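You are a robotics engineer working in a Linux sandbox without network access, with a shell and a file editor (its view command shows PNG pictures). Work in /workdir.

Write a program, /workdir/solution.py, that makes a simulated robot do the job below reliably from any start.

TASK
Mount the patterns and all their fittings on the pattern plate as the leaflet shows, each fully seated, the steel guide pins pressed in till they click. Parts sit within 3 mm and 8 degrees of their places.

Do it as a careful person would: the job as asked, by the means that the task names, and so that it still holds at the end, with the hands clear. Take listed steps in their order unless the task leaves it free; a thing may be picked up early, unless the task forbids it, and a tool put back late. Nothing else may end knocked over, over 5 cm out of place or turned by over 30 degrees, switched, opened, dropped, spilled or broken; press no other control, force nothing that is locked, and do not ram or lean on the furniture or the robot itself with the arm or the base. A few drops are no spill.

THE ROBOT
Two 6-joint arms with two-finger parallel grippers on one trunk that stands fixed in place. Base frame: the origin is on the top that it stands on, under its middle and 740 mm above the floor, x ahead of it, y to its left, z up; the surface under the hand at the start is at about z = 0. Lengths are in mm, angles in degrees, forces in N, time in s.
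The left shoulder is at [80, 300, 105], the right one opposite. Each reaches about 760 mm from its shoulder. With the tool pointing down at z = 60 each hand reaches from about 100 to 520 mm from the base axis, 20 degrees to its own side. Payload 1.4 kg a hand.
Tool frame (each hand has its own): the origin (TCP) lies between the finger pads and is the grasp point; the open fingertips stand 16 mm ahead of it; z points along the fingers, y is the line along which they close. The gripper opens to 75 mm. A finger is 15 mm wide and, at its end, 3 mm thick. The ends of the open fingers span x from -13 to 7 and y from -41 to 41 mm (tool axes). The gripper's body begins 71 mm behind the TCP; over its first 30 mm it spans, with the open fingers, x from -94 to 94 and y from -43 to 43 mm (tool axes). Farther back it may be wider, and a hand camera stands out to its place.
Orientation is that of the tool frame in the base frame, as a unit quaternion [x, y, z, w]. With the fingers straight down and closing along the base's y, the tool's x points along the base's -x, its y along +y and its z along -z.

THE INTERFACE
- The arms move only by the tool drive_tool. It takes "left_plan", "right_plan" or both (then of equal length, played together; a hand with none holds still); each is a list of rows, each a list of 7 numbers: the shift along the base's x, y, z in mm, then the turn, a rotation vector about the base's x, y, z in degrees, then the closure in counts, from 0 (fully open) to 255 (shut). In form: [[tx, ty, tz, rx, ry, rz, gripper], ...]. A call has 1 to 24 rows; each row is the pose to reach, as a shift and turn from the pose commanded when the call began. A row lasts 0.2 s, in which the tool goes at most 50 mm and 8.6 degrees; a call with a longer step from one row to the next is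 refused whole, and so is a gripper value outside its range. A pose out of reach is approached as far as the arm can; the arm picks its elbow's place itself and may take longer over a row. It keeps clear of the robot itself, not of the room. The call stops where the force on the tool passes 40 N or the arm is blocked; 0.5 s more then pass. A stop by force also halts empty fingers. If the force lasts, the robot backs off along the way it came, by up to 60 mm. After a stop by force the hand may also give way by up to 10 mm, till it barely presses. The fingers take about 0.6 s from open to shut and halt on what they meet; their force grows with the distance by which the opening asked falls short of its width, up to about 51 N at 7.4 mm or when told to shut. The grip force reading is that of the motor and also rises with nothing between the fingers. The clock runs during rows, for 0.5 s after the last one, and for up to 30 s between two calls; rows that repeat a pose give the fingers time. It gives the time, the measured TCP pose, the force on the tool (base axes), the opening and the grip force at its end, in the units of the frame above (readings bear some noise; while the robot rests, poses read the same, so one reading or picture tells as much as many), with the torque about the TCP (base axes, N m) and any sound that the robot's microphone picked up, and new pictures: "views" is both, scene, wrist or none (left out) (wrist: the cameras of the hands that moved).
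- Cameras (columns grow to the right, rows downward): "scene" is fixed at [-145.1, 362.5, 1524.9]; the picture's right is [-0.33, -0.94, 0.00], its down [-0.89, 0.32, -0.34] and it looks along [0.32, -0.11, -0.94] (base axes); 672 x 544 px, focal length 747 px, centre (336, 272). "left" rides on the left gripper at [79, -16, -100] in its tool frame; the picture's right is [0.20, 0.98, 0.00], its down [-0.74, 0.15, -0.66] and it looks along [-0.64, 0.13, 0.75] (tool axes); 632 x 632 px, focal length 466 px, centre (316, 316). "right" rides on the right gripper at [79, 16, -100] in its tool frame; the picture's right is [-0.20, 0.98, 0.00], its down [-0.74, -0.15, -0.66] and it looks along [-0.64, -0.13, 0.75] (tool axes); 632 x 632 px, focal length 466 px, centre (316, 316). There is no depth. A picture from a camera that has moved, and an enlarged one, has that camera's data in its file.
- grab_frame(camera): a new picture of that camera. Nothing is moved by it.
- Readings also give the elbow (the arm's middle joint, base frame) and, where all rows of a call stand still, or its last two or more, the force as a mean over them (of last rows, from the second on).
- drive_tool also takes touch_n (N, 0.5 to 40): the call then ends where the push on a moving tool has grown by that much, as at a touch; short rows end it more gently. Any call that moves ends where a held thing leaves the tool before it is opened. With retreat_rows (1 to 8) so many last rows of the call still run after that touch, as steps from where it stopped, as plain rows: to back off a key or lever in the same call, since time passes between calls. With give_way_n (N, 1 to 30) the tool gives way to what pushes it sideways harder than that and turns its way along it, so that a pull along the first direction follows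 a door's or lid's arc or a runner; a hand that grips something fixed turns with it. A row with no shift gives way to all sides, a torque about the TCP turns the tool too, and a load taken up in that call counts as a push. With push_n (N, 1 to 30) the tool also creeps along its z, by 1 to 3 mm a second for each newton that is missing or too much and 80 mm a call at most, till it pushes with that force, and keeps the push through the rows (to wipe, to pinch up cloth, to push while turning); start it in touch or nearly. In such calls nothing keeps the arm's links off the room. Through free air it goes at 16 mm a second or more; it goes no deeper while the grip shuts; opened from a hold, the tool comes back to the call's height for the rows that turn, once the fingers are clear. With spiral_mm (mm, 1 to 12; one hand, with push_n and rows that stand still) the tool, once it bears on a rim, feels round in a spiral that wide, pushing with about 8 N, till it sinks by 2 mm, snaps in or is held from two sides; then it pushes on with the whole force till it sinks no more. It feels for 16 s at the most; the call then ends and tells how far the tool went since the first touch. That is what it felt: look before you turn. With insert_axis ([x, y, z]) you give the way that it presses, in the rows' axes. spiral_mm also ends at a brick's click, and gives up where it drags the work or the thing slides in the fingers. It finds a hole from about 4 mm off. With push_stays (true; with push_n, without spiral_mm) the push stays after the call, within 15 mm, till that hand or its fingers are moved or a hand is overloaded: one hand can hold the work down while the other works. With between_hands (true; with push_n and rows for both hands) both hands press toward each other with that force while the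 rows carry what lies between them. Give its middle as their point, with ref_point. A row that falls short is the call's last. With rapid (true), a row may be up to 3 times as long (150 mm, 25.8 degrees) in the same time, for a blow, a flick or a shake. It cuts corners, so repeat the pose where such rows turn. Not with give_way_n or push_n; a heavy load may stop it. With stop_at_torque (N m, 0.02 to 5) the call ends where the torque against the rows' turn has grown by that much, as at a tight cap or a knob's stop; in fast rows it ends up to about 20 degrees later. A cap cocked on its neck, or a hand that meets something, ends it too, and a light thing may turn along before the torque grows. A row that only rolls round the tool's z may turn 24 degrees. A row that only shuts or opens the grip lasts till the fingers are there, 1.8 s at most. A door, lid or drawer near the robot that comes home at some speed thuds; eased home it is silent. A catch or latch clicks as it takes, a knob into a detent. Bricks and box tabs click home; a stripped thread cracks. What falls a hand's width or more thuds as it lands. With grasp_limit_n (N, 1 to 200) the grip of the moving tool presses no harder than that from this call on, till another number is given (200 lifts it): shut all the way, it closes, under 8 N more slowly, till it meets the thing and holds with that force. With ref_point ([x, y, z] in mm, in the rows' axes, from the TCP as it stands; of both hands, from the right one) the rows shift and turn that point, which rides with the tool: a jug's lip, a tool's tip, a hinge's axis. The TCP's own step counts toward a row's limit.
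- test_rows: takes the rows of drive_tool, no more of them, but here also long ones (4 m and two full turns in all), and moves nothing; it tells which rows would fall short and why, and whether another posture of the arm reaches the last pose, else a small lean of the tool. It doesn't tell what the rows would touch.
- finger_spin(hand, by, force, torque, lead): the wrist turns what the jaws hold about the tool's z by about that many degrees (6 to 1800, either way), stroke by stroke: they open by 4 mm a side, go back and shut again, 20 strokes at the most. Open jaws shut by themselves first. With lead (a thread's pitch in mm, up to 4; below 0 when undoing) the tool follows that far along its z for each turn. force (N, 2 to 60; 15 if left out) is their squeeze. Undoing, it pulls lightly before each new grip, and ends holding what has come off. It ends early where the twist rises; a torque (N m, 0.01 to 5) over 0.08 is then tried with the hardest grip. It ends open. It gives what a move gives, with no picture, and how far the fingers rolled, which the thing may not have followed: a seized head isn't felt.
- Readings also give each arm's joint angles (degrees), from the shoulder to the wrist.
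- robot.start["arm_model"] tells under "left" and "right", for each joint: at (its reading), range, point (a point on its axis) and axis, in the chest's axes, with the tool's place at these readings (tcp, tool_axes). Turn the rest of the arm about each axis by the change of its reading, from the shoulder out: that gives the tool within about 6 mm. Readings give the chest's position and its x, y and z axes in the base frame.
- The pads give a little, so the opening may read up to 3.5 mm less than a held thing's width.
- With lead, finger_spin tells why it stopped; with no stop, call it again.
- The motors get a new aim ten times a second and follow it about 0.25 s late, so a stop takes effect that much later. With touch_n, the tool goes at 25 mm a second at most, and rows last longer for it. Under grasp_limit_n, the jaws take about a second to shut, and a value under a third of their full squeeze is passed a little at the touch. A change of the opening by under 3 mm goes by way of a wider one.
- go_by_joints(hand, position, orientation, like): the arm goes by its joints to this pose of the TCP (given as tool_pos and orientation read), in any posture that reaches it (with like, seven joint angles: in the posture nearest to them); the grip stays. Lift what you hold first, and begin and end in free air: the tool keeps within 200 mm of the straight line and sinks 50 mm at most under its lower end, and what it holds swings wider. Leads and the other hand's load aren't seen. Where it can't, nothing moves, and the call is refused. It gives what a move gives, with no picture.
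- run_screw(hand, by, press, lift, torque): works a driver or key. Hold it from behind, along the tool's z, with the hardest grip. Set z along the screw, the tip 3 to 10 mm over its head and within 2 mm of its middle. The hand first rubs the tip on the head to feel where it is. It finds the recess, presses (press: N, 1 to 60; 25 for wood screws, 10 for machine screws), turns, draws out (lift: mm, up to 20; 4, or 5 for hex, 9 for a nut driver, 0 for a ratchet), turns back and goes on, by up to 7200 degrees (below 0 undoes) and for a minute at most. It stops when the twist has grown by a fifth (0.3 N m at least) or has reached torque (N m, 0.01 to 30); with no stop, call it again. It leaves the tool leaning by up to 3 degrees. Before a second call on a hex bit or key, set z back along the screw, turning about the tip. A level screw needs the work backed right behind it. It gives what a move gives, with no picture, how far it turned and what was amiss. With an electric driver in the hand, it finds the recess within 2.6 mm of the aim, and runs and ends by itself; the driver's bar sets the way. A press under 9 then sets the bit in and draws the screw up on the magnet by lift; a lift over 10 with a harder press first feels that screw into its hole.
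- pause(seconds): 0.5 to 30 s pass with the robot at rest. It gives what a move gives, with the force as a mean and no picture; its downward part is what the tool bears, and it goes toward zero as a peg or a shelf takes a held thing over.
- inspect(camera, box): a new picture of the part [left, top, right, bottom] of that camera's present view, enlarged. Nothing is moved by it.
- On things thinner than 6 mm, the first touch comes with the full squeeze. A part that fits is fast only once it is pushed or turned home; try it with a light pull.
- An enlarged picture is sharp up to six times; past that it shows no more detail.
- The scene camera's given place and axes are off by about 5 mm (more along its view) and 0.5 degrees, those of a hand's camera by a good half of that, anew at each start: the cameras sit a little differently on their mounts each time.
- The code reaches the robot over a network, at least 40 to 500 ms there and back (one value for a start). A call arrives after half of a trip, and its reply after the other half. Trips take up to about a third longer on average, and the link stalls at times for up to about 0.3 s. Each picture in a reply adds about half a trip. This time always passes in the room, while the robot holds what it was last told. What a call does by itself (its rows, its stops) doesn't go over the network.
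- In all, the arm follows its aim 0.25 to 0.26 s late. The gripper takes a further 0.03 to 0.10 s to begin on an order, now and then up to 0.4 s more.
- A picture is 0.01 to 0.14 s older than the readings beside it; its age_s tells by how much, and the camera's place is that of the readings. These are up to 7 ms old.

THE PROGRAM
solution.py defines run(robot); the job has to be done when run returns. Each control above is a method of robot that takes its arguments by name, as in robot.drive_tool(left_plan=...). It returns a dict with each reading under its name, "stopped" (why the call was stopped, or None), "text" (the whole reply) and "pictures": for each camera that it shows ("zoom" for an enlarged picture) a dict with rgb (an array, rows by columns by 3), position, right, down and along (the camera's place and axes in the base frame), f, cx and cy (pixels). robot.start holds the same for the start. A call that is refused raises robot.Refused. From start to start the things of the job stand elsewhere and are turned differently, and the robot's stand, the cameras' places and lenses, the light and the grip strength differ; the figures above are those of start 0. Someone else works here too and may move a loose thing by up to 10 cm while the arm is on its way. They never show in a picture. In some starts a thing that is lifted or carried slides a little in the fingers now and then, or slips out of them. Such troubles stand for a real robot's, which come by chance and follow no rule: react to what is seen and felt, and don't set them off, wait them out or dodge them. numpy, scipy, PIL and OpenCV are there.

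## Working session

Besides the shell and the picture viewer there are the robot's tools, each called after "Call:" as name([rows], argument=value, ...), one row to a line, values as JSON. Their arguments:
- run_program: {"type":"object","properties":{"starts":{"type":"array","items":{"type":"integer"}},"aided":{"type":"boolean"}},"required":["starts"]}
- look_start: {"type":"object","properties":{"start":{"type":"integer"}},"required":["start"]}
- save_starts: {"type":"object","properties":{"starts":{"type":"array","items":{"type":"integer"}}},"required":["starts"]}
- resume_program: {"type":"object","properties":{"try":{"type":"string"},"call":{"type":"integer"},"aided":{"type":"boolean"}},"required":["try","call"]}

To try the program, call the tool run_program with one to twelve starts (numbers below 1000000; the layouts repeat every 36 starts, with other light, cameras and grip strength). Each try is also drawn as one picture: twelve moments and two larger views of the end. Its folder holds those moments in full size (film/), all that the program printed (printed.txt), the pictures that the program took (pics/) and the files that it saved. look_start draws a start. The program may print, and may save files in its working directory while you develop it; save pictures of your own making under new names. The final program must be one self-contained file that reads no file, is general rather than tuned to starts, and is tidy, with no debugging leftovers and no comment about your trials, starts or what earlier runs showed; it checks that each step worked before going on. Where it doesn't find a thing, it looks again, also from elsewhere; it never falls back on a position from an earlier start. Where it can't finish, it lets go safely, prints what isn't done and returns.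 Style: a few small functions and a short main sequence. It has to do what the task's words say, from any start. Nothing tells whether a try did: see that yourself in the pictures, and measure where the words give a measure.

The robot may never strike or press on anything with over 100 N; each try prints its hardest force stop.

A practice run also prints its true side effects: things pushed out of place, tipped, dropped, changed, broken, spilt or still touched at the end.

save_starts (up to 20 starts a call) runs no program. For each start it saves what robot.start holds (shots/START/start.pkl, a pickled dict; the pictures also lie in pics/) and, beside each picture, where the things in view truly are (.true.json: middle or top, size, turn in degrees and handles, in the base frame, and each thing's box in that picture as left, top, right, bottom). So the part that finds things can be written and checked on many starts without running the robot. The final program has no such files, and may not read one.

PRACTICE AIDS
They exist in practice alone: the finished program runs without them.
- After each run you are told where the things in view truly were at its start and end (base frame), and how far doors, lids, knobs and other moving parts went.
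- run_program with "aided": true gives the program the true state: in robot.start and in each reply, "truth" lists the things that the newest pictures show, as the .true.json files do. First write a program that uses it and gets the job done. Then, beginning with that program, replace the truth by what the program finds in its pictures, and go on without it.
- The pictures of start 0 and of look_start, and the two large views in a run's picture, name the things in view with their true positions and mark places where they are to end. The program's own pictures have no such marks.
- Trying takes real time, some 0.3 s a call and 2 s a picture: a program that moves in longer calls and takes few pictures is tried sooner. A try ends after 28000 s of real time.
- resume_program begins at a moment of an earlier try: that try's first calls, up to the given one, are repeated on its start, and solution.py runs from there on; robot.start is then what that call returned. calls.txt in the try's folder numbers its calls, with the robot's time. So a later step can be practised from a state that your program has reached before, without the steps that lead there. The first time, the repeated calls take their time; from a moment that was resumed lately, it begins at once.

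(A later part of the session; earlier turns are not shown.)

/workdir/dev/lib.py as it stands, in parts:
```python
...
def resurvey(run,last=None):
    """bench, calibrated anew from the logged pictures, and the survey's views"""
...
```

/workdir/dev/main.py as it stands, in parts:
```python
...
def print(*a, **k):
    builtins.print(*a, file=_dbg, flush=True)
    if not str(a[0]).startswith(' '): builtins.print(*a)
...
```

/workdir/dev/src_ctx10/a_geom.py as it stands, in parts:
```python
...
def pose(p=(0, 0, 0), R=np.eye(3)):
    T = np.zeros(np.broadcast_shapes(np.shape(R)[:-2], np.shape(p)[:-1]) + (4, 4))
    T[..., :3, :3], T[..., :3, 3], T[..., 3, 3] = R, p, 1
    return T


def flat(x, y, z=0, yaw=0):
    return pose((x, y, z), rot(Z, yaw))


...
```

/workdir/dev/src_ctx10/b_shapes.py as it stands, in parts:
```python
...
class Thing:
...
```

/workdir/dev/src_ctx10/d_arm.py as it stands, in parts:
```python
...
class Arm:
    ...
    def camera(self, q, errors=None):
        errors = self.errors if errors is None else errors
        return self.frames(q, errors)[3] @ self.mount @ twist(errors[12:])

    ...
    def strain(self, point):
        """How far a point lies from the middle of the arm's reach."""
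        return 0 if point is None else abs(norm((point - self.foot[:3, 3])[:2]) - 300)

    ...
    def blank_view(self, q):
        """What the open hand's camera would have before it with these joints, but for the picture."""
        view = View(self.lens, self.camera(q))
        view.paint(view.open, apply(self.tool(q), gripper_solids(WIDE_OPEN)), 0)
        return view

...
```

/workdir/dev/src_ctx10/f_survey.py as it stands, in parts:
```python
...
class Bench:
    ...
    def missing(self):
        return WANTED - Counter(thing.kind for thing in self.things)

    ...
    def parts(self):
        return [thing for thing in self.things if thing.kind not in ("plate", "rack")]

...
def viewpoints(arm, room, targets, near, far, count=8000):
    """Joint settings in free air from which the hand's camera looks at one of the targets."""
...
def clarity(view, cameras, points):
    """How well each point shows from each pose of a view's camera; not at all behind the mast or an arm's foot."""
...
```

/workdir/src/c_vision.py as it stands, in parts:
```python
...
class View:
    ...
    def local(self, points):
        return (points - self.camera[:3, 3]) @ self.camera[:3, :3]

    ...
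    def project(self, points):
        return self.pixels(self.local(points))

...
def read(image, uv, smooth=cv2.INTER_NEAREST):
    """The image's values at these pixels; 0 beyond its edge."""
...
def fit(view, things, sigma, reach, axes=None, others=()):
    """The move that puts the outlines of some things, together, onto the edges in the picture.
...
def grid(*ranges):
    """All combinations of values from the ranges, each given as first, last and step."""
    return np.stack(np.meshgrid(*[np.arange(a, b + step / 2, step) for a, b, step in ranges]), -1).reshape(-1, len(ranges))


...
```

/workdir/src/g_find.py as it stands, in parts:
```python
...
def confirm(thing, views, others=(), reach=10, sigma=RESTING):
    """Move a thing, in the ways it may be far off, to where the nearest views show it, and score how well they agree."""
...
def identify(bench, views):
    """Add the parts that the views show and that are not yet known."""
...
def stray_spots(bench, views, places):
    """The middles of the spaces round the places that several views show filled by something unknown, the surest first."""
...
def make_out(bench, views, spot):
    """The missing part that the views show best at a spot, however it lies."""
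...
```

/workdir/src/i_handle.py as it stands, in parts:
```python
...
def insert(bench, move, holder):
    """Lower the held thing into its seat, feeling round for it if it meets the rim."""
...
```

View /workdir/v/a.png

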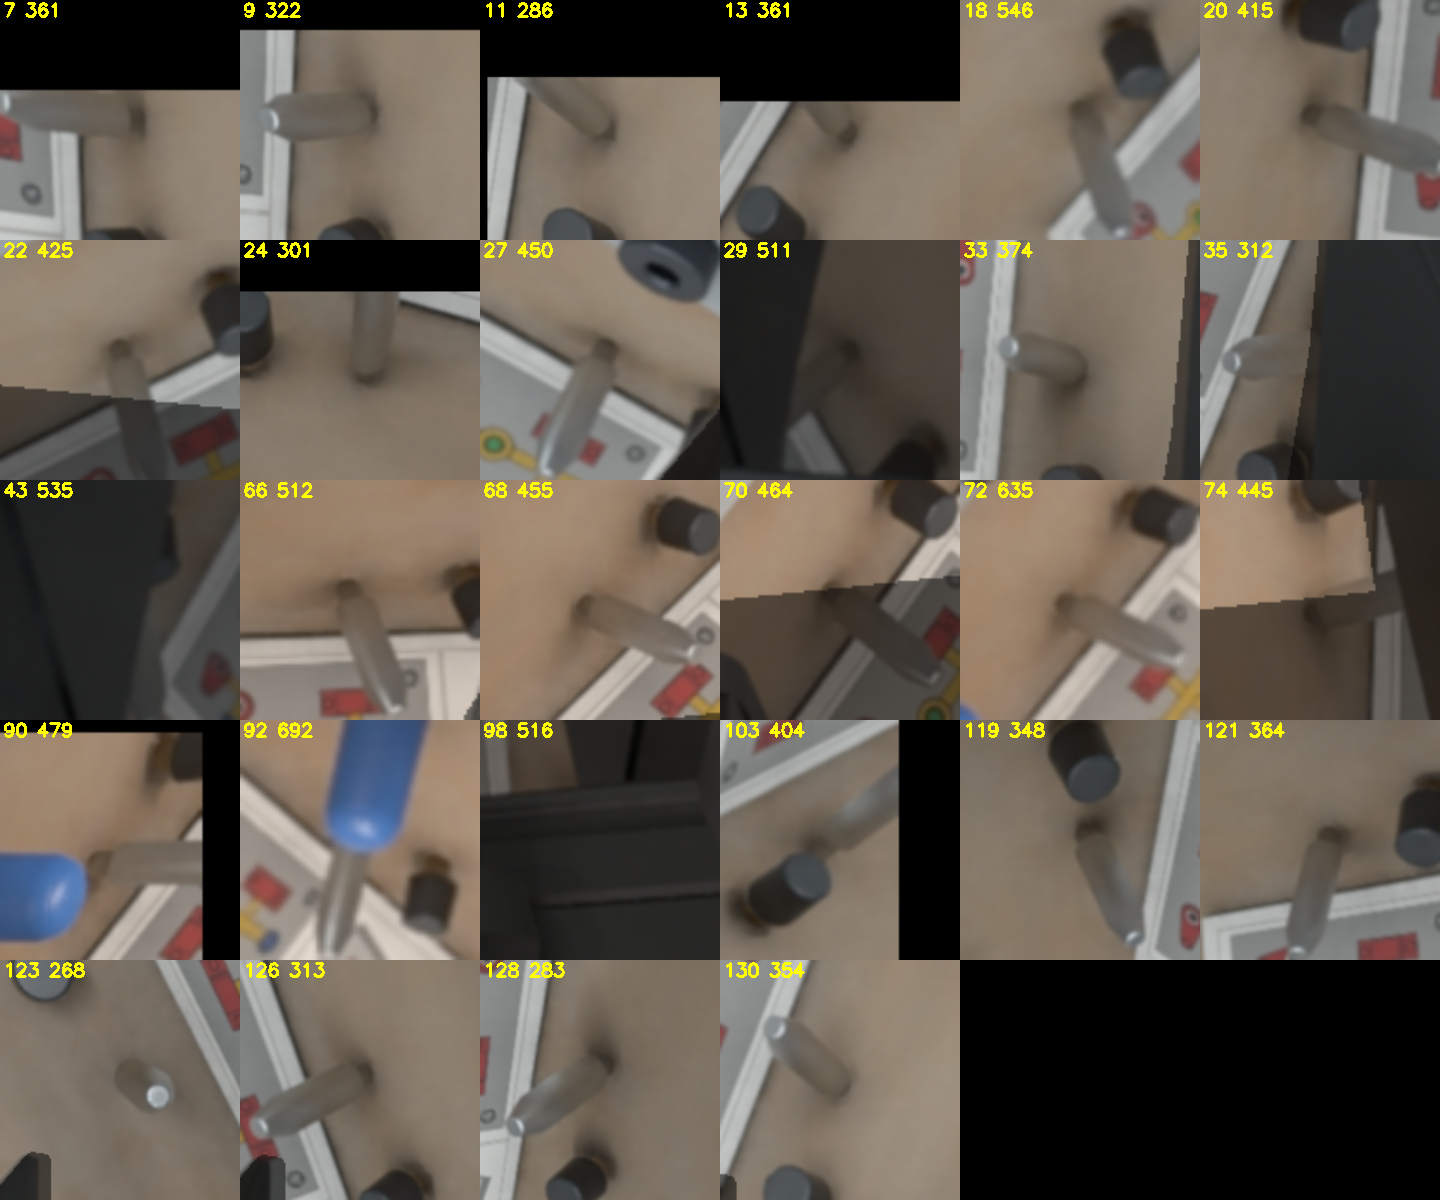

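View /workdir/v/b.png

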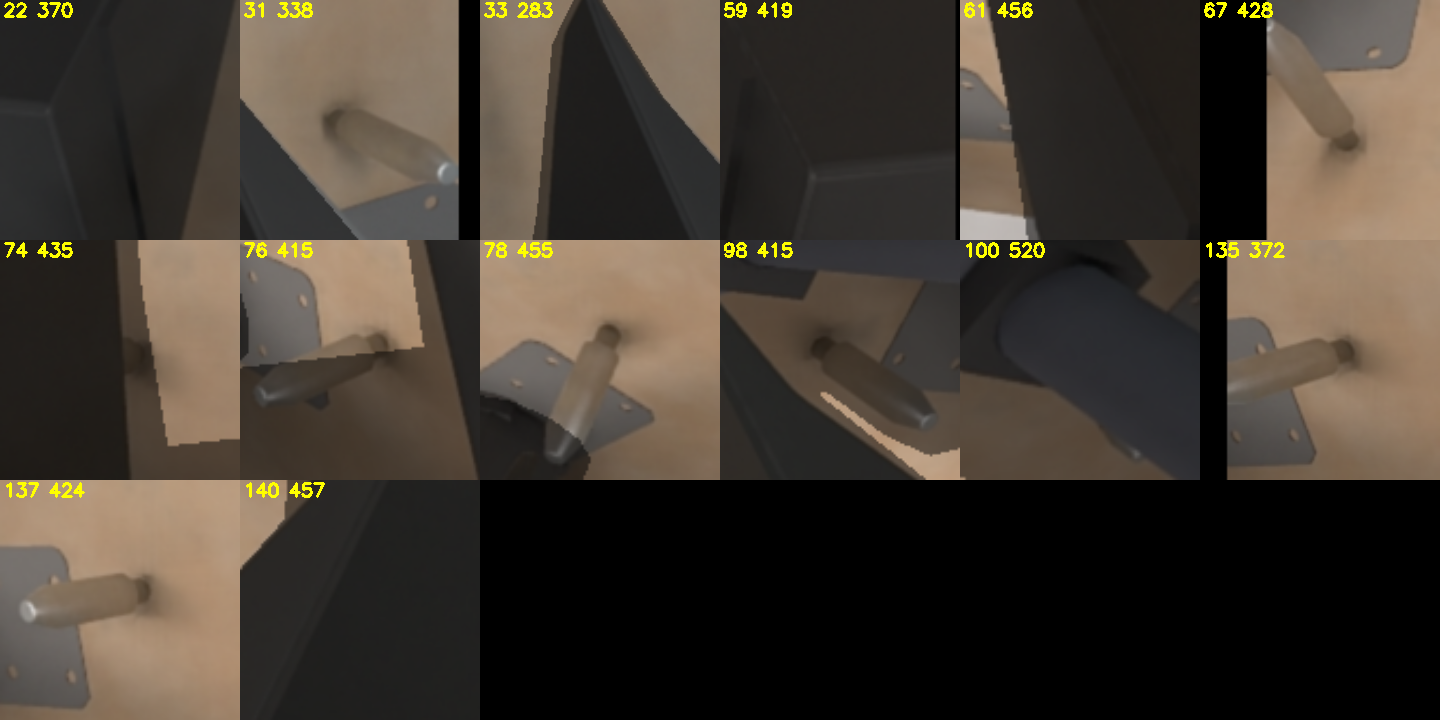

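```bash
cd /workdir && cat src/d_arm.py src/e_room.py
```

```text
# -------------------------------------------------------------------- arms

STIFFNESS = np.array([1.4, 1.4, 1.4, 0.175, 0.175, 0.175])  # of the joints, in N m per degree
TREMBLE = np.array([0.5, 1.2, -1.7, 1.1, 0.6, 0.6])  # a swing of the aim that breaks their friction
TUCKED = np.array([0, -20, 85, 70, 0, 0])
FOLDED = np.array([0, -30, 75, 75, 0, 0])
SAFE_FOLD, MOST_FOLD = 163, 188  # between these, the hand may or may not meet its own arm
WIDE_OPEN = 75
RANDOM = np.random.default_rng(0)


class Failure(Exception):
    """A step did not work; it may be tried again."""


class OutOfReach(Failure):
    """A move ended early, at a joint's limit or close to the robot's own body."""


def camera_pose(picture):
    axes = np.array([picture["right"], picture["down"], picture["along"]]).T
    return pose(picture["position"], Rotation.from_matrix(axes).as_matrix())


def column(x, y, radius, *heights):
    return lathe(*[(radius, z) for z in heights])[::3] + (x, y, 0)


def fold(q):
    """How far the hand is folded back toward its own arm."""
    return q[..., 2] + 0.42 * q[..., 3] + 9 * np.cos(np.radians(q[..., 5]))


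class Arm:
    """One arm, with the errors of its foot, its joints and its camera mount as far as they are known."""

    def __init__(self, robot, name):
        self.robot, self.name = robot, name
        self.side = 1 if name == "left" else -1
        self.foot = pose((60, 300 * self.side, 0))
        self.low = np.array([-160 - 12 * self.side, -88, 24, -87, -87, -117])
        self.high = np.array([160 - 12 * self.side, 116, 173, 87, 87, 117])
        self.shunned = []  # joint settings of moves that have not worked
        model = robot.start["arm_model"][name]
        tool = pose(np.add(model["tcp"], robot.start["chest position"]), np.transpose(model["tool_axes"]))
        self.lens = robot.start["pictures"][name]
        self.mount = twist(untwist(inv(tool) @ camera_pose(self.lens)))
        self.errors = np.zeros(18)
        self.note(robot.start)
        self.aim, self.rest, self.opening = self.q, self.q, WIDE_OPEN
        self.held = None  # the thing in the hand
        self.taken = self.hold = np.eye(4)  # its pose in the tool frame: as it was taken, and as last seen
        self.proof = 0  # on how many points of its outline that rests

    def note(self, reply):
        a, s = reply[self.name + "_joint angles"], self.side
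        self.q = np.array([-s * a[0], a[1], a[3], a[4], s * (90 - a[5]), -s * a[6]])
        self.refine(pose(reply[self.name + "_tool_pos"], links(self.q)[3][:3, :3]))
        self.width = reply[self.name + "_grip_width"]
        self.reply = reply

    def refine(self, tool):
        """Work out the joints from a reading of the tool's pose, which is finer than their own."""
        q = joints_for(inv(self.foot) @ tool)
        self.q = self.q if np.isnan(q).any() else q

    def frames(self, q, errors=None):
        errors = self.errors if errors is None else errors
        return [self.foot @ twist(errors[:6]) @ T for T in links(q + errors[6:12])]

    def tool(self, q=None):
        return self.frames(self.q if q is None else q)[3]

    def camera(self, q, errors=None):
        errors = self.errors if errors is None else errors
        return self.frames(q, errors)[3] @ self.mount @ twist(errors[12:])

    def joints(self, T, spare=3):
        """Joint readings at which the tool is truly at T; NaN where it can't be."""
        q = joints_for(inv(self.foot @ twist(self.errors[:6])) @ T) - self.errors[6:12]
        return np.where((self.leeway(q) > spare).all(-1, keepdims=True), q, np.nan)

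    def leeway(self, q):
        """How far each joint is from its limit, then how far the fold is, and the wrist from the foot's axis."""
        wrist = np.sin(np.radians(np.cumsum(q[..., 1:4], -1) - (0, 13.8, 0))) @ (UPPER_ARM, norm(FOREARM), WRIST)
        return np.concatenate([np.minimum(q - self.low, self.high - q), np.stack([MOST_FOLD - fold(q), (wrist - 15) / 3], -1)], -1)

    def strain(self, point):
        """How far a point lies from the middle of the arm's reach."""
        return 0 if point is None else abs(norm((point - self.foot[:3, 3])[:2]) - 300)

    def above(self, T, height, straight=15):
        """A tool pose over T: straight up at first, then drawn back if the hand leans, and eased if the wrist is at its end."""
        back = np.interp(fold(np.nan_to_num(self.joints(T, -np.inf))), (SAFE_FOLD, SAFE_FOLD + 12), (0.6, 1.8))[..., None]
        T = pose(T[..., :3, Z] * (1, 1, 0) * -back * max(height - straight, 0) + (0, 0, height)) @ T
        q = np.nan_to_num(self.joints(T, -np.inf))
        ease = np.clip(3 * (q[..., 3] - self.high[3] + 4.5), 0, 0.6 * height)
        return pose(T[..., :3, 3], rot(Z, q[..., 0]) @ rot(Y, -ease) @ rot(Z, -q[..., 0]) @ T[..., :3, :3])

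    def may_fold(self, way, spare, opening):
        """Ask the robot whether the arm can go through these joint settings, with its elbow bent a little more."""
        way = way * (0, 1, 1, 1, 1, 1) + (self.aim[0], 0, spare, 0, 0, 0)
        corners = np.array([self.aim, way[0]])
        lead = [corners[0], *(corners - (0, 0, 0, 15, 0, 0) - np.outer(corners[:, 2] > 100, (0, 0, 20, 0, 0, 0))), way[0]]
        rows = np.vstack([blend(lead, np.r_[0.5, np.linspace(1, 2, 15), 2.4, 2.8]), way])
        with suppress(self.robot.Refused):
            return "fall short" not in self.robot.test_rows(**self.rows(rows, opening))["text"]
        return False

    def rows(self, path, opening=None):
        closure = np.clip(3.4 * (WIDE_OPEN - (opening or self.opening)), 0, 255)
        return {self.name + "_plan": np.c_[gap(links(self.aim)[3], links(path)[3]), np.full(len(path), closure)].tolist()}

    def solids(self, q):
        """Rough solids round the arm, for what it hides and what it may bump; all but the last four are its upper arm."""
        upper, fore, wrist, tool = self.frames(q)
        return [*(apply(upper, column(0, 0, 46, z, z + 58)) for z in range(-45, 300, 58)), apply(fore, column(-35, 0, 62, -35, 40, 115, 190, 270)),
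                apply(wrist, column(0, 0, 50, -30, 95)), apply(tool, column(-44, 0, 36, -200, -95)),
                apply(tool, column(88, -18 * self.side, 20, -132, -96))]

    def drive(self, path):
        """Send the joints through the path, a row for each entry."""
        for first in range(0, len(path), 24):
            rows = path[first:first + 24]
            try:
                self.note(self.robot.drive_tool(**self.rows(rows)))
            except self.robot.Refused as refusal:
                raise Failure("the robot refused a move") from refusal
            stopped, short = self.reply["stopped"], "out of reach" in self.reply["text"]
            self.aim = self.q if stopped or short else rows[-1]
            if self.held and (self.width < 6 or "left the tool" in str(stopped)):
                raise Failure("it slipped out of the fingers")
            if short:
                self.back_off(path[:first + 24])
                raise OutOfReach("the hand can't reach there")
            if stopped and "left the tool" not in stopped:
                raise Failure("the arm met something")

    def back_off(self, path):
        """Go back a few rows along a path on which the arm has come to a halt."""
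        back = path[:abs(path - self.q).max(1).argmin()][::-1][:4]
        if len(back):
            with suppress(self.robot.Refused):
                self.note(self.robot.drive_tool(**self.rows(np.vstack([(self.q + back[0]) / 2, back]))))
                self.aim = self.q

    def follow(self, *legs, speed=40, rest=2):
        """Run along joint paths one after the other, easing in and out of each."""
        rows, start = [], self.aim
        for leg in legs:
            leg = np.vstack([start, leg])
            dense = blend(leg, np.linspace(0, len(leg) - 1, 200))
            T = links(dense)[3]
            steps = gap(T[:-1], T[1:])
            loads = [norm(steps[:, :3], axis=1) / speed, norm(steps[:, 3:], axis=1) / 7, abs(np.diff(dense, axis=0)).max(1) / 7]
            effort = np.cumsum(np.r_[0, np.max(loads, 0) + 1e-6])
            ramp = np.arange(int(effort[-1] + 1.2) + (2 if effort[-1] > 1 else 0))
            pace = np.minimum(np.minimum(ramp, ramp[::-1]) + 1, 3)
            rows.append(blend(dense, np.interp(np.cumsum(pace) / pace.sum() * effort[-1], effort, np.arange(200))))
            start = leg[-1]
        self.drive(np.vstack(rows + [start] * rest))

    def line(self, T, shares):
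        """Joints on the straight way from the aim to T."""
        here = self.tool(self.aim)
        steps = gap(here, T) * shares[:, None]
        path = self.joints(pose(here[:3, 3] + steps[:, :3], twist(steps)[:, :3, :3] @ here[:3, :3]), 0)
        if np.isnan(path).any():
            raise OutOfReach("the hand can't reach there")
        return path

    def glide(self, *poses):
        """Move the tool straight through some poses."""
        for T in poses:
            self.follow(self.line(T, np.linspace(0.2, 1, 5)), rest=0)

    def withdraw(self):
        """Lift the tool a little: straight up where the arm can, else by folding it."""
        try:
            self.glide(lifted(self.tool(), 30))
        except Failure:
            self.follow(self.q + (TUCKED - self.q) * (0, 0.12, 0.04, 0.06, 0, 0))

    def creep(self, T, moving=3, strong=2, fading=10):
        """Move the tool to T over some rows, with a tremble that is strong at first and then fades."""
        rows = np.arange(strong + fading)
        swing = (-1) ** rows * np.interp(rows, (strong, rows[-1]), (1, 0))
        for size in (1, 0.5, 0.2):
            with suppress(OutOfReach):
                return self.drive(self.line(T, np.minimum((rows + 1) / moving, 1)) + np.outer(size * swing, TREMBLE))
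        raise OutOfReach("the hand can't reach there")

    def settle(self, T, tolerance, tries=3):
        """Creep to T in free air, and learn from where the arm comes to rest how far it sags."""
        for _ in range(tries):
            self.creep(T)
            miss = gap(self.tool(), T)
            print("      settle", miss)  #DBG
            self.aim = self.aim + (self.q - self.aim) * (0.9 if norm(miss[:3]) > 2 else 0.6)
            if norm(miss[:3] * (1, 1, 0.7)) < tolerance:
                return

    def pressing(self, T, point, force):
        """The aim with which the tool, held up at T, presses straight down at a point."""
        q = self.joints(T, 0)
        levers = (apply(self.tool(q + 0.01 * np.eye(6)) @ inv(T), [point])[:, 0, Z] - point[Z]) / np.radians(10)
        return self.tool(q - force * levers / STIFFNESS)

    def grip(self, opening):
        self.opening = opening
        self.drive(np.array([self.aim] * 2))

    def blank_view(self, q):
        """What the open hand's camera would have before it with these joints, but for the picture."""
        view = View(self.lens, self.camera(q))
        view.paint(view.open, apply(self.tool(q), gripper_solids(WIDE_OPEN)), 0)
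        return view

    def look(self, others=()):
        """A picture of the hand's camera, in which the robot itself is masked."""
        picture = self.robot.grab_frame(camera=self.name)["pictures"][self.name]
        self.refine(camera_pose(picture) @ inv(self.mount))
        view = View(picture, self.camera(self.q))
        view.arm, view.q = self, self.q
        if self.held:
            self.held.pose = self.tool() @ self.hold
        view.paint(view.open, apply(self.tool(), gripper_solids(self.width)), 0, 3)
        view.paint(view.open, self.solids(self.q)[:-4] + list(others), 0)
        return view


def blend(path, at):
    """Points of a path at fractional indices."""
    return np.stack([np.interp(at, np.arange(len(path)), values) for values in np.transpose(path)], -1)


# --------------------------------------------------------------- obstacles

MAP_CORNER, MAP_SIZE = np.array([-400, -1000]), (2000, 1400)
MAST = [column(0, 0, 55, 0, 50), column(0, 0, 42, 50, 130)] + [column(-20 * k, 0, 32, 100 + 54 * k, 170 + 60 * k) for k in range(11)]
FEET = [column(60, y, *size) for y in (300, -300) for size in ((38, 0, 60), (48, 60, 150))]
SOLES = [slab(box(60, y, 72, 200), 2) for y in (300, -300)]


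def surface(solid, step):
    """Points on the sides of a solid that is given as two rectangles."""
    rings = []
    for share in np.linspace(0, 1, 2 + int(norm(solid[0] - solid[1], axis=1).min() / step)):
        ring = (solid[0] + share * (solid[1] - solid[0]))[[0, 1, 3, 2]]
        rings += [ring, between(ring, *along(ring, step))]
    return np.vstack(rings)


def gripper_probes(opening):
    """Points on the fingertips, and on the rest of the gripper."""
    solids = gripper_solids(opening)
    underside = np.insert(grid((-90, 0, 15), (-40, 40, 16)), 2, -59, 1)
    return np.vstack([surface(s, 5) for s in solids[[0, 2]]]), np.vstack([surface(s, 14) for s in solids[[1, 3, 4]]] + [underside])


class Room:
    """The heights of all that stands on the table, and of the underside of what hangs over it."""

    def __init__(self, solids, hanging=()):
        self.solids = sorted(solids, key=lambda s: s[:, Z].max())
        self.hanging, self.maps = sorted(hanging, key=lambda s: -s[:, Z].min()), {}

    def levels(self, margin, rise):
        if (margin, rise) not in self.maps:
            floor, ceiling = self.maps[margin, rise] = [np.full(MAP_SIZE, z, np.int16) for z in (min(rise, 8), 5000)]
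            marks = [(floor, s, s[:, Z].max() + rise + 0.99) for s in self.solids] + [(ceiling, s, s[:, Z].min() - margin) for s in self.hanging]
            for levels, solid, z in marks:
                corners = np.round((solid[hull(solid[:, :2]), :2] - MAP_CORNER) * 4).astype(np.int32)
                cv2.fillConvexPoly(levels, corners, int(z), shift=2)
                cv2.polylines(levels, [corners], True, int(z), int(2 * margin), shift=2)
        return self.maps[margin, rise]

    def headroom(self, points, margin, rise):
        """How far each set of points is from coming too near: by a margin to the sides, or by a rise above anything."""
        cells = (np.nan_to_num(points[..., :2]) - MAP_CORNER + 0.5).astype(int).clip(0, (MAP_SIZE[1] - 1, MAP_SIZE[0] - 1))
        floor, ceiling = (levels[cells[..., Y], cells[..., X]] for levels in self.levels(margin, rise))
        return np.minimum(points[..., Z] - floor, ceiling - points[..., Z]).min(-1)

    def clear(self, points, margin, rise=None):
        return self.headroom(points, margin, margin if rise is None else rise) >= 0

    def admits(self, arm, q, opening, margin, load=None, rise=None):
        """For each set of joints, whether the arm and its load (points in the tool frame) keep the margin."""
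        good = ~np.isnan(q).any(-1)
        tips, rest = gripper_probes(opening)
        for points, extra, above_all in ((tips, 0, rise), (load, 0, rise), (rest, 2, None)):
            if points is not None and good.any():
                good[good] = self.clear(apply(arm.tool(q[good]), points), margin + extra, above_all)
        if good.any():
            good[good] = self.clear(np.concatenate(arm.solids(q[good])[-4:], -2), margin + 2)
        return good


def routes(arm, start, goal):
    """Joint paths from start to goal, the low ones first and then ever higher and wider ones."""
    def raised(q, share):
        return q + share * (TUCKED - q) * (0, 1, 1, 1, 0.5, 0)

    yield [goal]
    ends = arm.tool(np.array([start, goal]))
    for rise in (0, 20, 45, 80):
        yield [*arm.joints(lifted(ends, ends[:, Z, 3].max() + rise - ends[:, Z, 3])), goal]
    for share in (0.1, 0.2, 0.35, 0.6, 1):
        yield [raised((start + goal) / 2, share), goal]
        yield [raised(start, share), raised(goal, share), goal]
    for _ in range(40):
        yield [raised(q, RANDOM.uniform(0.1, 1)) + RANDOM.normal(0, (8, 8, 8, 8, 20, 20)) for q in (start, goal)] + [goal]


def find_route(arm, room, goal, load=None):
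    """The corners of a path that keeps well clear of everything once it has left its ends."""
    for margin, leeway in ((16, 5), (8, 5), (3, 5), (8, 30), (8, 70)):
        for route in routes(arm, arm.q, goal):
            corners = np.vstack([arm.q, route])
            if not (arm.leeway(corners[1:-1]) > 0).all() or (fold(corners[1:-1]) > SAFE_FOLD).any():
                continue
            lengths = np.r_[0, np.cumsum(abs(np.diff(corners, axis=0)) @ (9, 8, 6, 4, 3, 1.5) + 1)]
            path = blend(corners, np.interp(np.arange(0, lengths[-1], 18), lengths, np.arange(len(corners))))
            if fold(path).max() > max(SAFE_FOLD, *fold(corners)) + 0.5:
                continue
            place = arm.tool(path)[:, :3, 3]
            gone, left = norm(place - place[0], axis=1), norm(place - place[-1], axis=1)
            checked = ((gone > leeway) | (place[:, Z] < place[0, Z] - 5)) & (left > 5)
            near = np.minimum(gone, left) < 30
            if room.admits(arm, path[checked & ~near], arm.opening, margin, load).all() \
                    and room.admits(arm, path[checked & near], arm.opening, 2, load).all():
                return corners[1:]
    raise Failure("no free way for the arm")
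```

```bash
cd /workdir && cat > /tmp/a.py <<'E'
import sys; sys.path.insert(0,'/workdir/dev')
exec(open('/workdir/dev/lib.py').read())
b,V=resurvey('043_start13',120); identify(b,V[::-1])
spot=np.array([82,155,15.])
for arm in b.arms:
    print(arm.name,arm.strain(spot),arm.q)
    room=b.room(arm)
    stops=viewpoints(arm,room,spot[None],260,520,12000); print(len(stops))
    if len(stops):
        w=clarity(arm.blank_view(arm.q),arm.camera(stops),spot[None]); print((w>0).sum(),w.max(), stops[w[:,0]>0][:10])
E
python3 /tmp/a.py
```

```text
left 153.3405304796175 [-72.34 -28.14 109.48  75.54  22.43  88.5 ]
0
right 155.53155763349702 [-35.2  -29.85  74.91  75.14  -0.1    0.2 ]
166
142 1.0 [[ 36.2   15.9   78.66  81.88 -53.8  107.83]
 [ 52.53   8.13  98.84  59.12 -47.2  107.84]
 [ 67.11  12.14  83.84  74.94 -25.18 -98.95]
 [ 46.81  11.63  96.93  75.71 -54.72  74.65]
 [ 64.72 -12.22 107.92  59.77 -34.46 109.22]
 [ 59.38  17.01  69.09  76.87 -37.35  81.93]
 [ 56.65   6.09  92.74  74.13 -44.08 -28.2 ]
 [  8.19 -19.19 121.46  80.3  -65.07 111.1 ]
 [ 84.89 -14.78  84.8   80.24   6.29 -79.47]
 [ 49.34 -33.89 136.74  30.98 -45.76  99.71]]
```

```bash
cd /workdir && cat > /tmp/a.py <<'E'
import sys; sys.path.insert(0,'/workdir/dev')
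exec(open('/workdir/dev/lib.py').read())
run,last,first,spot=sys.argv[1],int(sys.argv[2]),int(sys.argv[3]),np.array(eval(sys.argv[4]),float)
b,V=resurvey(run,last); identify(b,[v for v in V if v.n<first][::-1]); print(b.missing())
class R: n=0
b.robot=R
views=[v for v in V if v.n>=first and v.local(spot)[Z]>60 and abs(v.project(spot)-316).max()<300]
print([v.n for v in views])
for view in views:
    known = fit(view, [b.plate] + b.parts(), (4, 4, 3, 1, 1, 1), 16, pose(spot), b.things); print(known.count,known.misses)
    view.camera = inv(known.move) @ view.camera if known.share > 0.5 and known.count > 40 else view.camera
S=stray_spots(b, views, spot * (1, 1, 0) + grid((-30, 30, 30), (-30, 30, 30), (20, 20, 1)))
for s in S[:1]+[spot]:
    t=make_out(b,views,s)
    for reach in (16,):
        t=confirm(confirm(Thing('guide pin',flat(*s[:2])),views,b.things,reach),views,b.things,6); print('upright',t.middle,t.score)
        t=confirm(confirm(Thing('guide pin',flat(*s[:2])),V,b.things,reach),V,b.things,6); print('upright all views',t.middle,t.score)
identify(b,views); print(b.missing())
E
python3 /tmp/a.py 043_start27 130 119 "[563,192,12]" > /tmp/o1 2>&1 & python3 /tmp/a.py 043_start13 140 60 "[82,155,15]"; wait; cat /tmp/o1
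```

```text
Counter({'core print': 2, 'gate block': 1, 'guide pin': 1})
[61, 67, 74, 76, 78, 98, 100, 135, 137, 140]
734 4
821 23
919 68
772 42
199 4
330 2
300 11
177 5
0 0
0 0
    spots [(120, [84.0, 148.0, 17.0])]
FALLEN 0 [ 84.05 147.74  17.48] [('guide', [85.0, 154.0, 32.0], [-0.02, 0.09, 1.0], 0.81), ('guide', [85.0, 154.0, 32.0], [-0.02, 0.08, 1.0], 0.81), ('guide', [85.0, 154.0, 32.0], [-0.02, 0.08, 1.0], 0.78)]
upright [ 84.63 154.44  32.  ] 0.8061467808884571
upright all views [ 84.08 156.84  32.  ] 0.8612968340799771
FALLEN 0 [ 82. 155.  15.] [('guide', [85.0, 155.0, 32.0], [-0.02, 0.08, 1.0], 0.81), ('guide', [85.0, 154.0, 30.0], [0.04, -0.16, -0.99], 0.65), ('guide', [85.0, 150.0, 33.0], [0.01, 0.01, -1.0], 0.63)]
upright [ 84.03 157.43  32.  ] 0.9103033718418334
upright all views [ 83.84 157.66  32.  ] 0.8891761832938303
Counter({'core print': 2, 'gate block': 1, 'guide pin': 1})
Counter({'guide pin': 1})
[119, 121, 123, 126, 128, 130]
375 111
309 16
271 62
363 23
298 63
398 38
    spots [(79, [568.0, 190.0, 15.0])]
FALLEN 0 [567.76 190.44  14.71] [('guide', [562.0, 213.0, 39.0], [-0.24, 0.93, -0.28], 0.33), ('guide', [562.0, 213.0, 38.0], [-0.23, 0.93, -0.28], 0.32), ('guide', [562.0, 212.0, 38.0], [-0.25, 0.93, -0.26], 0.32)]
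upright [568.59 191.71  32.  ] 0.8894861546989977
upright all views [568.59 191.71  32.  ] 0.8894861546989977
FALLEN 0 [563. 192.  12.] [('guide', [563.0, 212.0, 38.0], [-0.24, 0.93, -0.26], 0.31), ('guide', [563.0, 212.0, 39.0], [-0.23, 0.94, -0.27], 0.3), ('guide', [561.0, 210.0, 41.0], [-0.28, 0.91, -0.31], 0.28)]
upright [568.58 191.71  32.  ] 0.8867501765868226
upright all views [568.58 191.71  32.  ] 0.8867501765868226
    new guide pin [568.59 191.71  32.  ] 0.89 1.0
Counter()
```

```bash
cd /workdir && cat src/h_plan.py; dev/d.sh 043_start20 | sed -n '/riser/,$p' | grep -v 'examine\|peck' | sed -n 1,60p
```

```text
# ---------------------------------------------------------------- planning

PAD = np.array([-2, 0, 10])  # the middle of the fingertips' pads
ALL_ROUND = range(0, 360, 15)
TILTS = [-90, -60, -50, -45, *range(-40, 41, 10), 45, 50, 55, 60, 75, 90]
FROM_THE_PEG = [-135, -120, -105, 105, 120, 135]  # more tilts, for a pin that lies pointing away
ASKEW = (0, -18, 18, -32, 32, -48, 48)  # how far from square the fingers may come at a part
SPARE = 14  # by how much the fingers open beyond what they take
HOVER = 45

# Where a part may be taken, the best first: x of the place, width, heights of the fingertips, headings of the hand,
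# shifts along the heading.
GRIPS = {
    "sprue base": [(0, 46, (6, 9, 12), ALL_ROUND, (0,))],
    "runner bar": [(6, 18, (6, 9), (180,), (0, -14, 14, -40, 40, 62)), (-14, 18, (6, 9), (0,), (0, -14, 14, -40, 40)),
                   (53.5, 34, (6, 9, 12), ALL_ROUND, (0,))],
    "gate block": [(0, 18, (6, 8, 10), (90, 270), (0, -2, 2, -4, 4)), (0, 26, (4, 7, 9), (0, 180), (0, -3, 3))],
    "flange pattern": [(0, 38, (20, 22), ALL_ROUND, (0,)), (0, 52, (6,), (0, 180), (0,))],
    "wheel pattern": [(0, 56, (8, 12, 15), ALL_ROUND, (0,))],
    "bearing pattern": [(0, 30, (26, 33), (0, 180), (0,)), (0, 48, (22, 24), (90, 270), (0,))],
    "lever pattern": [(-22.5, 34, (19.5, 21), ALL_ROUND, (0,))],
    "core print": [(0, 22, (13, 16, 19), ALL_ROUND, (0, -4, 4))],
    "sprue pin": [(0, 24, (38, 50, 27, 63), ALL_ROUND, (0, -4, 4))],
    "riser pin": [(0, 28, (28, 37, 20), ALL_ROUND, (0, -4, 4))],
    "guide pin": [(0, 16, (27, 36, 20), ALL_ROUND, (0, -4, 4))],
}


@dataclass
class Grasp:
    """A way to take a part, or, with arrays for its fields, many of them."""
    tool: np.ndarray  # the tool's pose in the part's frame
    hold: np.ndarray  # the same once the fingers, if they came askew, have squared the part
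    askew: np.ndarray
    width: np.ndarray  # NaN if it isn't known
    opening: np.ndarray
    drawback: np.ndarray
    family: np.ndarray  # the same for grasps that the part's symmetry makes alike

    def __getitem__(self, which):
        return Grasp(*(values[which] for values in vars(self).values()))


@cache
def grasps(kind):
    shape, rows = SHAPES[kind], []
    for k, (x, width, heights, headings, shifts) in enumerate(GRIPS[kind]):
        for variant, (height, shift, tilt) in enumerate(product(heights, shifts, TILTS + FROM_THE_PEG * (shape.peg > 0))):
            drawback = 2 * k + 0.4 * heights.index(height) + 0.25 * shifts.index(shift) + (shift / 25) ** 2
            skews = ASKEW[:7 if kind == "runner bar" else 5] if 30 <= abs(tilt) <= 50 and headings is not ALL_ROUND else (0,)
            for heading, askew in product(headings, skews):
                rows.append((x, height, shift, heading, askew, tilt, width, drawback + abs(askew) / 2,
                             (k * 1000 + variant) * 360 + heading % (shape.symmetry or 1)))
    x, height, shift, heading, askew, tilt, width, drawback, family = np.array(rows).T
    height = height + abs(rot(Y, tilt)[:, Z]) @ (7, 0, 6)
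    pads = np.c_[x, 0 * x, height] + rot(Z, heading)[:, :, X] * shift[:, None]
    tools, holds = (pose(pads, pointing(heading + turn, tilt)) @ pose(-PAD) for turn in (askew, 0))
    opening = np.minimum(width + SPARE + 30 * (askew != 0), WIDE_OPEN)
    itself, free = Room([solid + (0, 0, 200) for solid in shape.solids]), np.ones(len(rows), bool)
    for poses, gaps in ((holds, width + 8), (tools, opening)):
        for w in set(gaps):
            free[gaps == w] &= itself.clear(apply(lifted(poses[gaps == w], 200), np.vstack(gripper_probes(w))), 1)
    return Grasp(tools, holds, askew != 0, width, opening, drawback, np.unique(family, return_inverse=True)[1])[free]


def pinches(thing):
    """Ways to pinch a thing from above just as it lies, for when none of its proper grasps can be had."""
    heading, tilt, rise, shift = grid((0, 345, 15), (-30, 45, 15), (-2, 6, 4), (-6, 6, 6)).T
    pads = thing.middle + np.outer(rise, (0, 0, 1)) + rot(Z, heading)[:, :, X] * shift[:, None]
    tools = inv(thing.pose) @ pose(pads, pointing(heading, tilt)) @ pose(-PAD)
    across = apply(inv(tools), thing.shape.corners)[..., Y]
    tools, width = tools @ pose(np.outer(across.max(1) + across.min(1), (0, 0.5, 0))), np.ptp(across, axis=1)
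    stuck = 6 * abs(tools[:, Z, Y]) + 8 * (thing.pose[Z, Z] < -0.5) * (abs(tilt) < 25)  # these could not roll it toward upright
    drawback = width / 4 + (rise + abs(shift)) / 4 + stuck
    return Grasp(tools, tools, width < 0, width * np.nan, 2 * np.ceil(width / 2) + 8, drawback, np.arange(len(width)))[width < 66]


def hover_height(thing):
    return max(HOVER, thing.corners[:, Z].max() - thing.pose[Z, 3] - 10)


def vouched(arm, way, openings, cost, spare=2.5):
    """The costs of some grasps; of those that fold the arm far, only the ones that the robot has vouched for."""
    folds = fold(way).max(0)
    unsure = np.isfinite(cost) & (folds > SAFE_FOLD)
    sure, answers = np.where(unsure, np.inf, cost), []
    while unsure.any() and cost[unsure].min() < sure.min() + 4 and sum(answers) < 8 and len(answers) < 120:
        k = np.where(unsure, cost, np.inf).argmin()
        answers.append(fine := arm.may_fold(way[::-1, k], spare, openings[k]))
        alike = unsure & (abs(way[0] - way[0, k]).max(1) < 4.5 + spare) & ((folds < folds[k] + 0.5) if fine else (folds > folds[k] - 1))
        sure[alike], unsure[alike] = cost[alike] if fine else np.inf, False
    return vouched(arm, way, openings, cost + 6, spare - 1.2) if answers and sure.min() == np.inf and spare > 1 else sure


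def effort(arm, room, thing, T, options, which=True, ask=False):
    """How awkward each of the chosen grasps is with the thing at T; infinite where it can't be done."""
    cost, tools = np.full(len(options.tool), np.inf), T @ options.tool
    which = which & (abs(tools[:, Z, Y]) < 0.55) & (tools[:, Z, Z] < -0.5)
    options, tools = options[which], tools[which]
    openings, askew = options.opening, options.askew
    way = arm.joints(np.array([arm.above(tools, height) for height in (0, 15, hover_height(replace(thing, pose=T)))]), 1.5)
    q = arm.joints(tools) + 0 * way.sum(0)
    swept = apply(tools[askew] @ inv(options.hold[askew]), thing.shape.probes)
    swept = np.hstack([swept, (swept + apply(T, thing.shape.probes)) / 2])
    q[np.flatnonzero(askew)[~room.clear(swept * (1, 1, 0) + (0, 0, 9), 6)]] = np.nan
    tight = np.full(len(q), np.inf)
    for opening in set(openings):
        free = (openings == opening) & ~np.isnan(q[:, 0])
        for margin, drawback in ((2, 3), (4, 1.5), (7, 0.5), (12, 0)):
            free[free] = room.admits(arm, q[free], opening, margin, rise=1)
            tight[free] = drawback
    lean = np.degrees(np.arccos(-tools[:, Z, Z].clip(-1, 1)))
    cramped = (1 - arm.leeway(way).min(0) / (20, 20, 35, 15, 25, 18, 30, 10)).clip(0) ** 2 @ (4, 4, 5, 4, 4, 4, 8, 4)
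    shunned = sum(4 * k * np.exp(-norm((q - setting) / (8, 8, 12, 15, 15, 30), axis=1) ** 2 / k) for k, setting in enumerate(arm.shunned, 1))
    leaning = (lean / (18 if thing.kind == "guide pin" else 30)) ** 2 + (q[:, 4] / 50) ** 2 + (tools[:, Z, Y] / 0.15) ** 2
    total = np.nan_to_num(tight + cramped + shunned + leaning, nan=np.inf, posinf=np.inf)
    total[(fold(way).max(0) > SAFE_FOLD) & (not ask)] = np.inf
    cost[which] = vouched(arm, way, openings, total + options.drawback) - options.drawback
    return cost


@dataclass
class Move:
    cost: float
    arm: Arm
    grasp: Grasp
    target: np.ndarray = None  # where the thing goes, if that matters
    final: bool = False


def best_move(arm, options, taking, target, placing):
    """The cheapest pair of like grasps for taking a thing and for setting it down at the target."""
    placing, cheapest = np.where(options.askew, np.inf, placing), np.full(options.family.max() + 1, np.inf)
    np.minimum.at(cheapest, options.family, placing)
    total = taking + options.drawback + cheapest[options.family]
    take = total.argmin()
    place = np.where(options.family == options.family[take], placing, np.inf).argmin()
    return Move(total[take], arm, options[take], target @ options.hold[place] @ inv(options.hold[take]))


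def kin(options, cost, most=12):
    """The grasps that are like one of the cheapest."""
    ranked = options.family[np.argsort(cost + options.drawback)[:np.isfinite(cost).sum()]]
    return np.isin(options.family, list(dict.fromkeys(ranked))[:most])


def waypoints(bench, thing, goal, takers, placers, count=40):
    """Poses on free parts of the table in which a thing may be set down to be taken anew."""
    room, stances = bench.room(without=thing), thing.shape.stances[:1 + (thing.pose[Z, Z] < 0.5)]
    spots = np.insert(RANDOM.uniform((150, bench.table[0, Y] + 90), (560, bench.table[1, Y] - 90), (3000, 2)), 2, 0, 1)
    poses = pose(spots, rot(Z, RANDOM.uniform(0, 360, len(spots)))) @ np.array(stances)[RANDOM.integers(len(stances), size=len(spots))]
    poses = poses[room.clear(apply(poses, thing.shape.probes) * (1, 1, 0) + (0, 0, 9), 30)]
    strain = sum(np.min([abs(norm(poses[:, :2, 3] - arm.foot[:2, 3], axis=1) - 340).clip(60) for arm in arms or bench.arms], 0)
                 for arms in (takers, placers))
    detour = sum(norm(poses[:, :2, 3] - T[:2, 3], axis=1) for T in (thing.pose, goal))
    return poses[np.argsort(strain + detour / 8 + RANDOM.uniform(0, 100, len(poses)))[:count]]


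def plan(bench, thing, goal):
    """The next move that brings a thing to its goal, or to where it can be taken anew."""
    rooms, options = {arm: bench.room(arm, thing) for arm in bench.arms}, grasps(thing.kind)
    taking, placing = ({arm: effort(arm, rooms[arm], thing, T, options, ask=True) for arm in rooms} for T in (thing.pose, lifted(goal, 2)))
    if min(cost.min() for cost in placing.values()) == np.inf:
        raise Failure("no hand can get at its seat")
    if thing.kind in ("gate block", "runner bar"):  # these need a camera that looks down on their seat
        shallow = (-(goal @ options.hold)[:, Z, X] - 0.15).clip(0)
        placing = {arm: cost + (shallow / 0.2) ** 2 for arm, cost in placing.items()}
    best = min((replace(best_move(arm, options, taking[arm], goal, placing[arm]), final=True) for arm in rooms), key=lambda m: m.cost)
    if best.cost > 12:
        useful = {arm: kin(options, taking[arm]) | kin(options, placing[arm]) for arm in rooms}
        able = [[arm for arm in rooms if costs[arm].min() < 10] for costs in (taking, placing)]
        for T in waypoints(bench, thing, goal, *able):
            there = {arm: effort(arm, rooms[arm], thing, T, options, useful[arm]) for arm in rooms}
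            first = min((best_move(arm, options, taking[arm], T, there[arm]) for arm in rooms), key=lambda m: m.cost)
            onward = min(best_move(arm, options, there[arm], goal, placing[arm]).cost for arm in rooms)
            first.cost += 6 + min(onward, 30 + norm(T[:2, 3] - goal[:2, 3]) / 20)
            best = min(best, first, key=lambda m: m.cost)
    return best


def plan_pinch(bench, thing):
    """A move that just gets a thing away from where it lies."""
    options = pinches(thing)
    costs = {arm: effort(arm, bench.room(arm, thing), thing, thing.pose, options, ask=True) + options.drawback for arm in bench.arms}
    return min((Move(cost.min(), arm, options[cost.argmin()]) for arm, cost in costs.items()), key=lambda m: m.cost)
    new riser pin [ -10.2 -262.    31. ] 0.8 1.0
    new bearing pattern [-30.  211.4  25. ] 0.78 1.0
survey 142 39 Counter() [('riser pin', 0.64), ('guide pin', 0.61)]
  runner bar [ 31. 500.  11.] up 1.0 left c2.2 w18.0 tilt 0 pad [-14.   0.  12.] final True [257.  29.] call 152 q [ 90.  -9. 136.  53.  -1.  62.]
    take [ 0.  -0.  -0.1  0.4 -0.2  0. ] 0.96 [-0.3  1.1  0.   0.   0.   0. ]
    grip 17.1 18.0 [-0.7  0.1  0.1  0.1  0.  -0.1] [0.1, -1.3, 1.2]
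      slide [ 2.3  1.4  5.4  3.6 -3.8  0.2]
      slide [ 5.5 -1.4  5.6  4.6 -4.2 -0.4]
      slide [ 5.4  0.6  3.7  0.  -3.1 -0.1]
      slide [ 2.1  1.7  3.8  0.5 -3.  -0.1]
      low 0.0 [1.8 1.1 5. ]
      rub 3.5 2.0 [5.1 0.8 5.2]
      rub -3.5 1.3 [1.9 0.9 4.3]
      rub 1.5 0.7 [3.1 0.5 5.2]
      rub 0 0.0 [3.7 0.8 4.9]
      rub 3.5 1.9 [3.1 2.1 4.7]
      rub -3.5 1.3 [ 3.8 -0.6  4.9]
      rub 1.5 0.6 [3.8 1.2 4.3]
      rub 0 0.0 [3.6 1.5 4.8]
      slide [ 2.8  2.7 10.2  4.3 -4.1 -0. ]
      slide [ 3.2 -1.   5.5  4.5 -4.  -0.2]
      slide [ 4.6  0.4  3.7  0.1 -3.  -0.2]
      slide [ 1.7  1.3  3.6  0.4 -2.8 -0.2]
      low 0.0 [ 2.5 -0.2  5. ]
      rub 3.5 2.0 [5.2 0.8 5.3]
      rub -3.5 1.3 [0.6 0.5 4.4]
      rub 1.5 0.7 [ 2.9 -0.2  5.1]
      rub 0 0.0 [3.3 0.5 4.7]
      rub 3.5 1.7 [3.1 1.4 4.9]
      rub -3.5 1.1 [ 3.3 -1.5  4.6]
      rub 1.5 0.6 [3.4 2.  4.5]
      rub 0 0.0 [3.9 0.4 4.6]
      slide [ 3.3  2.7 10.   4.3 -4.1  0. ]
      slide [ 4.5 -1.7  6.5  4.5 -4.1 -0.4]
      slide [ 4.2 -1.2  3.3  0.3 -3.1 -0.3]
      slide [-2.   0.3  2.6  0.1 -2.1 -0.2]
      low 0.0 [ 0.3 -0.8  0.9]
     pressed [-1.1 -0.5  0.3  0.   0.2 -0.1]
   check 221 runner bar [ 0.8 -0.2 -0.   0.8 -0.5 -0. ] 1.4 118 2
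  runner bar [373. 586.  11.] up 1.0 left c0.2 w18.0 tilt 0 pad [ 6.  0. 12.] final True [256. 217.] call 225 q [ 46.  38.  78.  66.  -1. -79.]
    take [ 0.1  0.3  3.  -0.5  0.1  0.2] 0.8 [-1.5  1.1  0.   0.   0.   0.2]
    grip 16.9 18.0 [0.2 0.2 1.3 0.2 0.1 0.2] [0.0, 0.4, 0.0]
      slide [ 2.9  1.5  7.1  3.7 -3.9  0. ]
      slide [ 3.7 -0.4  4.1  4.9 -4.1  0.2]
      slide [ 2.7  0.3  1.5  0.3 -2.3  0.2]
      slide [ 0.3  0.8  1.8 -0.  -2.5 -0.2]
      low 0.0 [-0.8 -0.1  0.3]
     pressed [-0.6  0.4  0.3  0.3 -0.  -0.1]
   check 258 runner bar [-1.   0.4  0.   0.3 -0.  -0.3] 0.4 118 3
  sprue base [ 572. -132.   13.] up 1.0 right c2.1 w46.0 tilt 30 pad [ 0.  0. 15.] final True [256. 123.] call 263 q [ 16.  45.  68.  40.  -8. -14.]
    take [-0.1 -0.   2.   0.1 -0.4 -0.2] 0.98 [-1.7  1.8  0.   0.   0.   1.2]
    grip 44.8 46.0 [-0.1  0.7 -0.3  0.1  0.3 -0.2] [0.1, -0.1, 0.4]
      low 16.0 [ 0.6  0.1 16.4]
      low 10.7 [ 0.4  0.6 10.3]
      low 5.3 [ 0.6 -0.6  6.4]
      low 0.0 [ 1.3 -0.1  2.8]
      rub 3.5 -0.2 [1.9 1.1 2.7]
      rub -3.5 -0.5 [ 0.2 -0.7  2.9]
      rub 1.5 -0.8 [1.7 0.  2.9]
      rub 0 -1.2 [ 1.5 -0.4  3.1]
```

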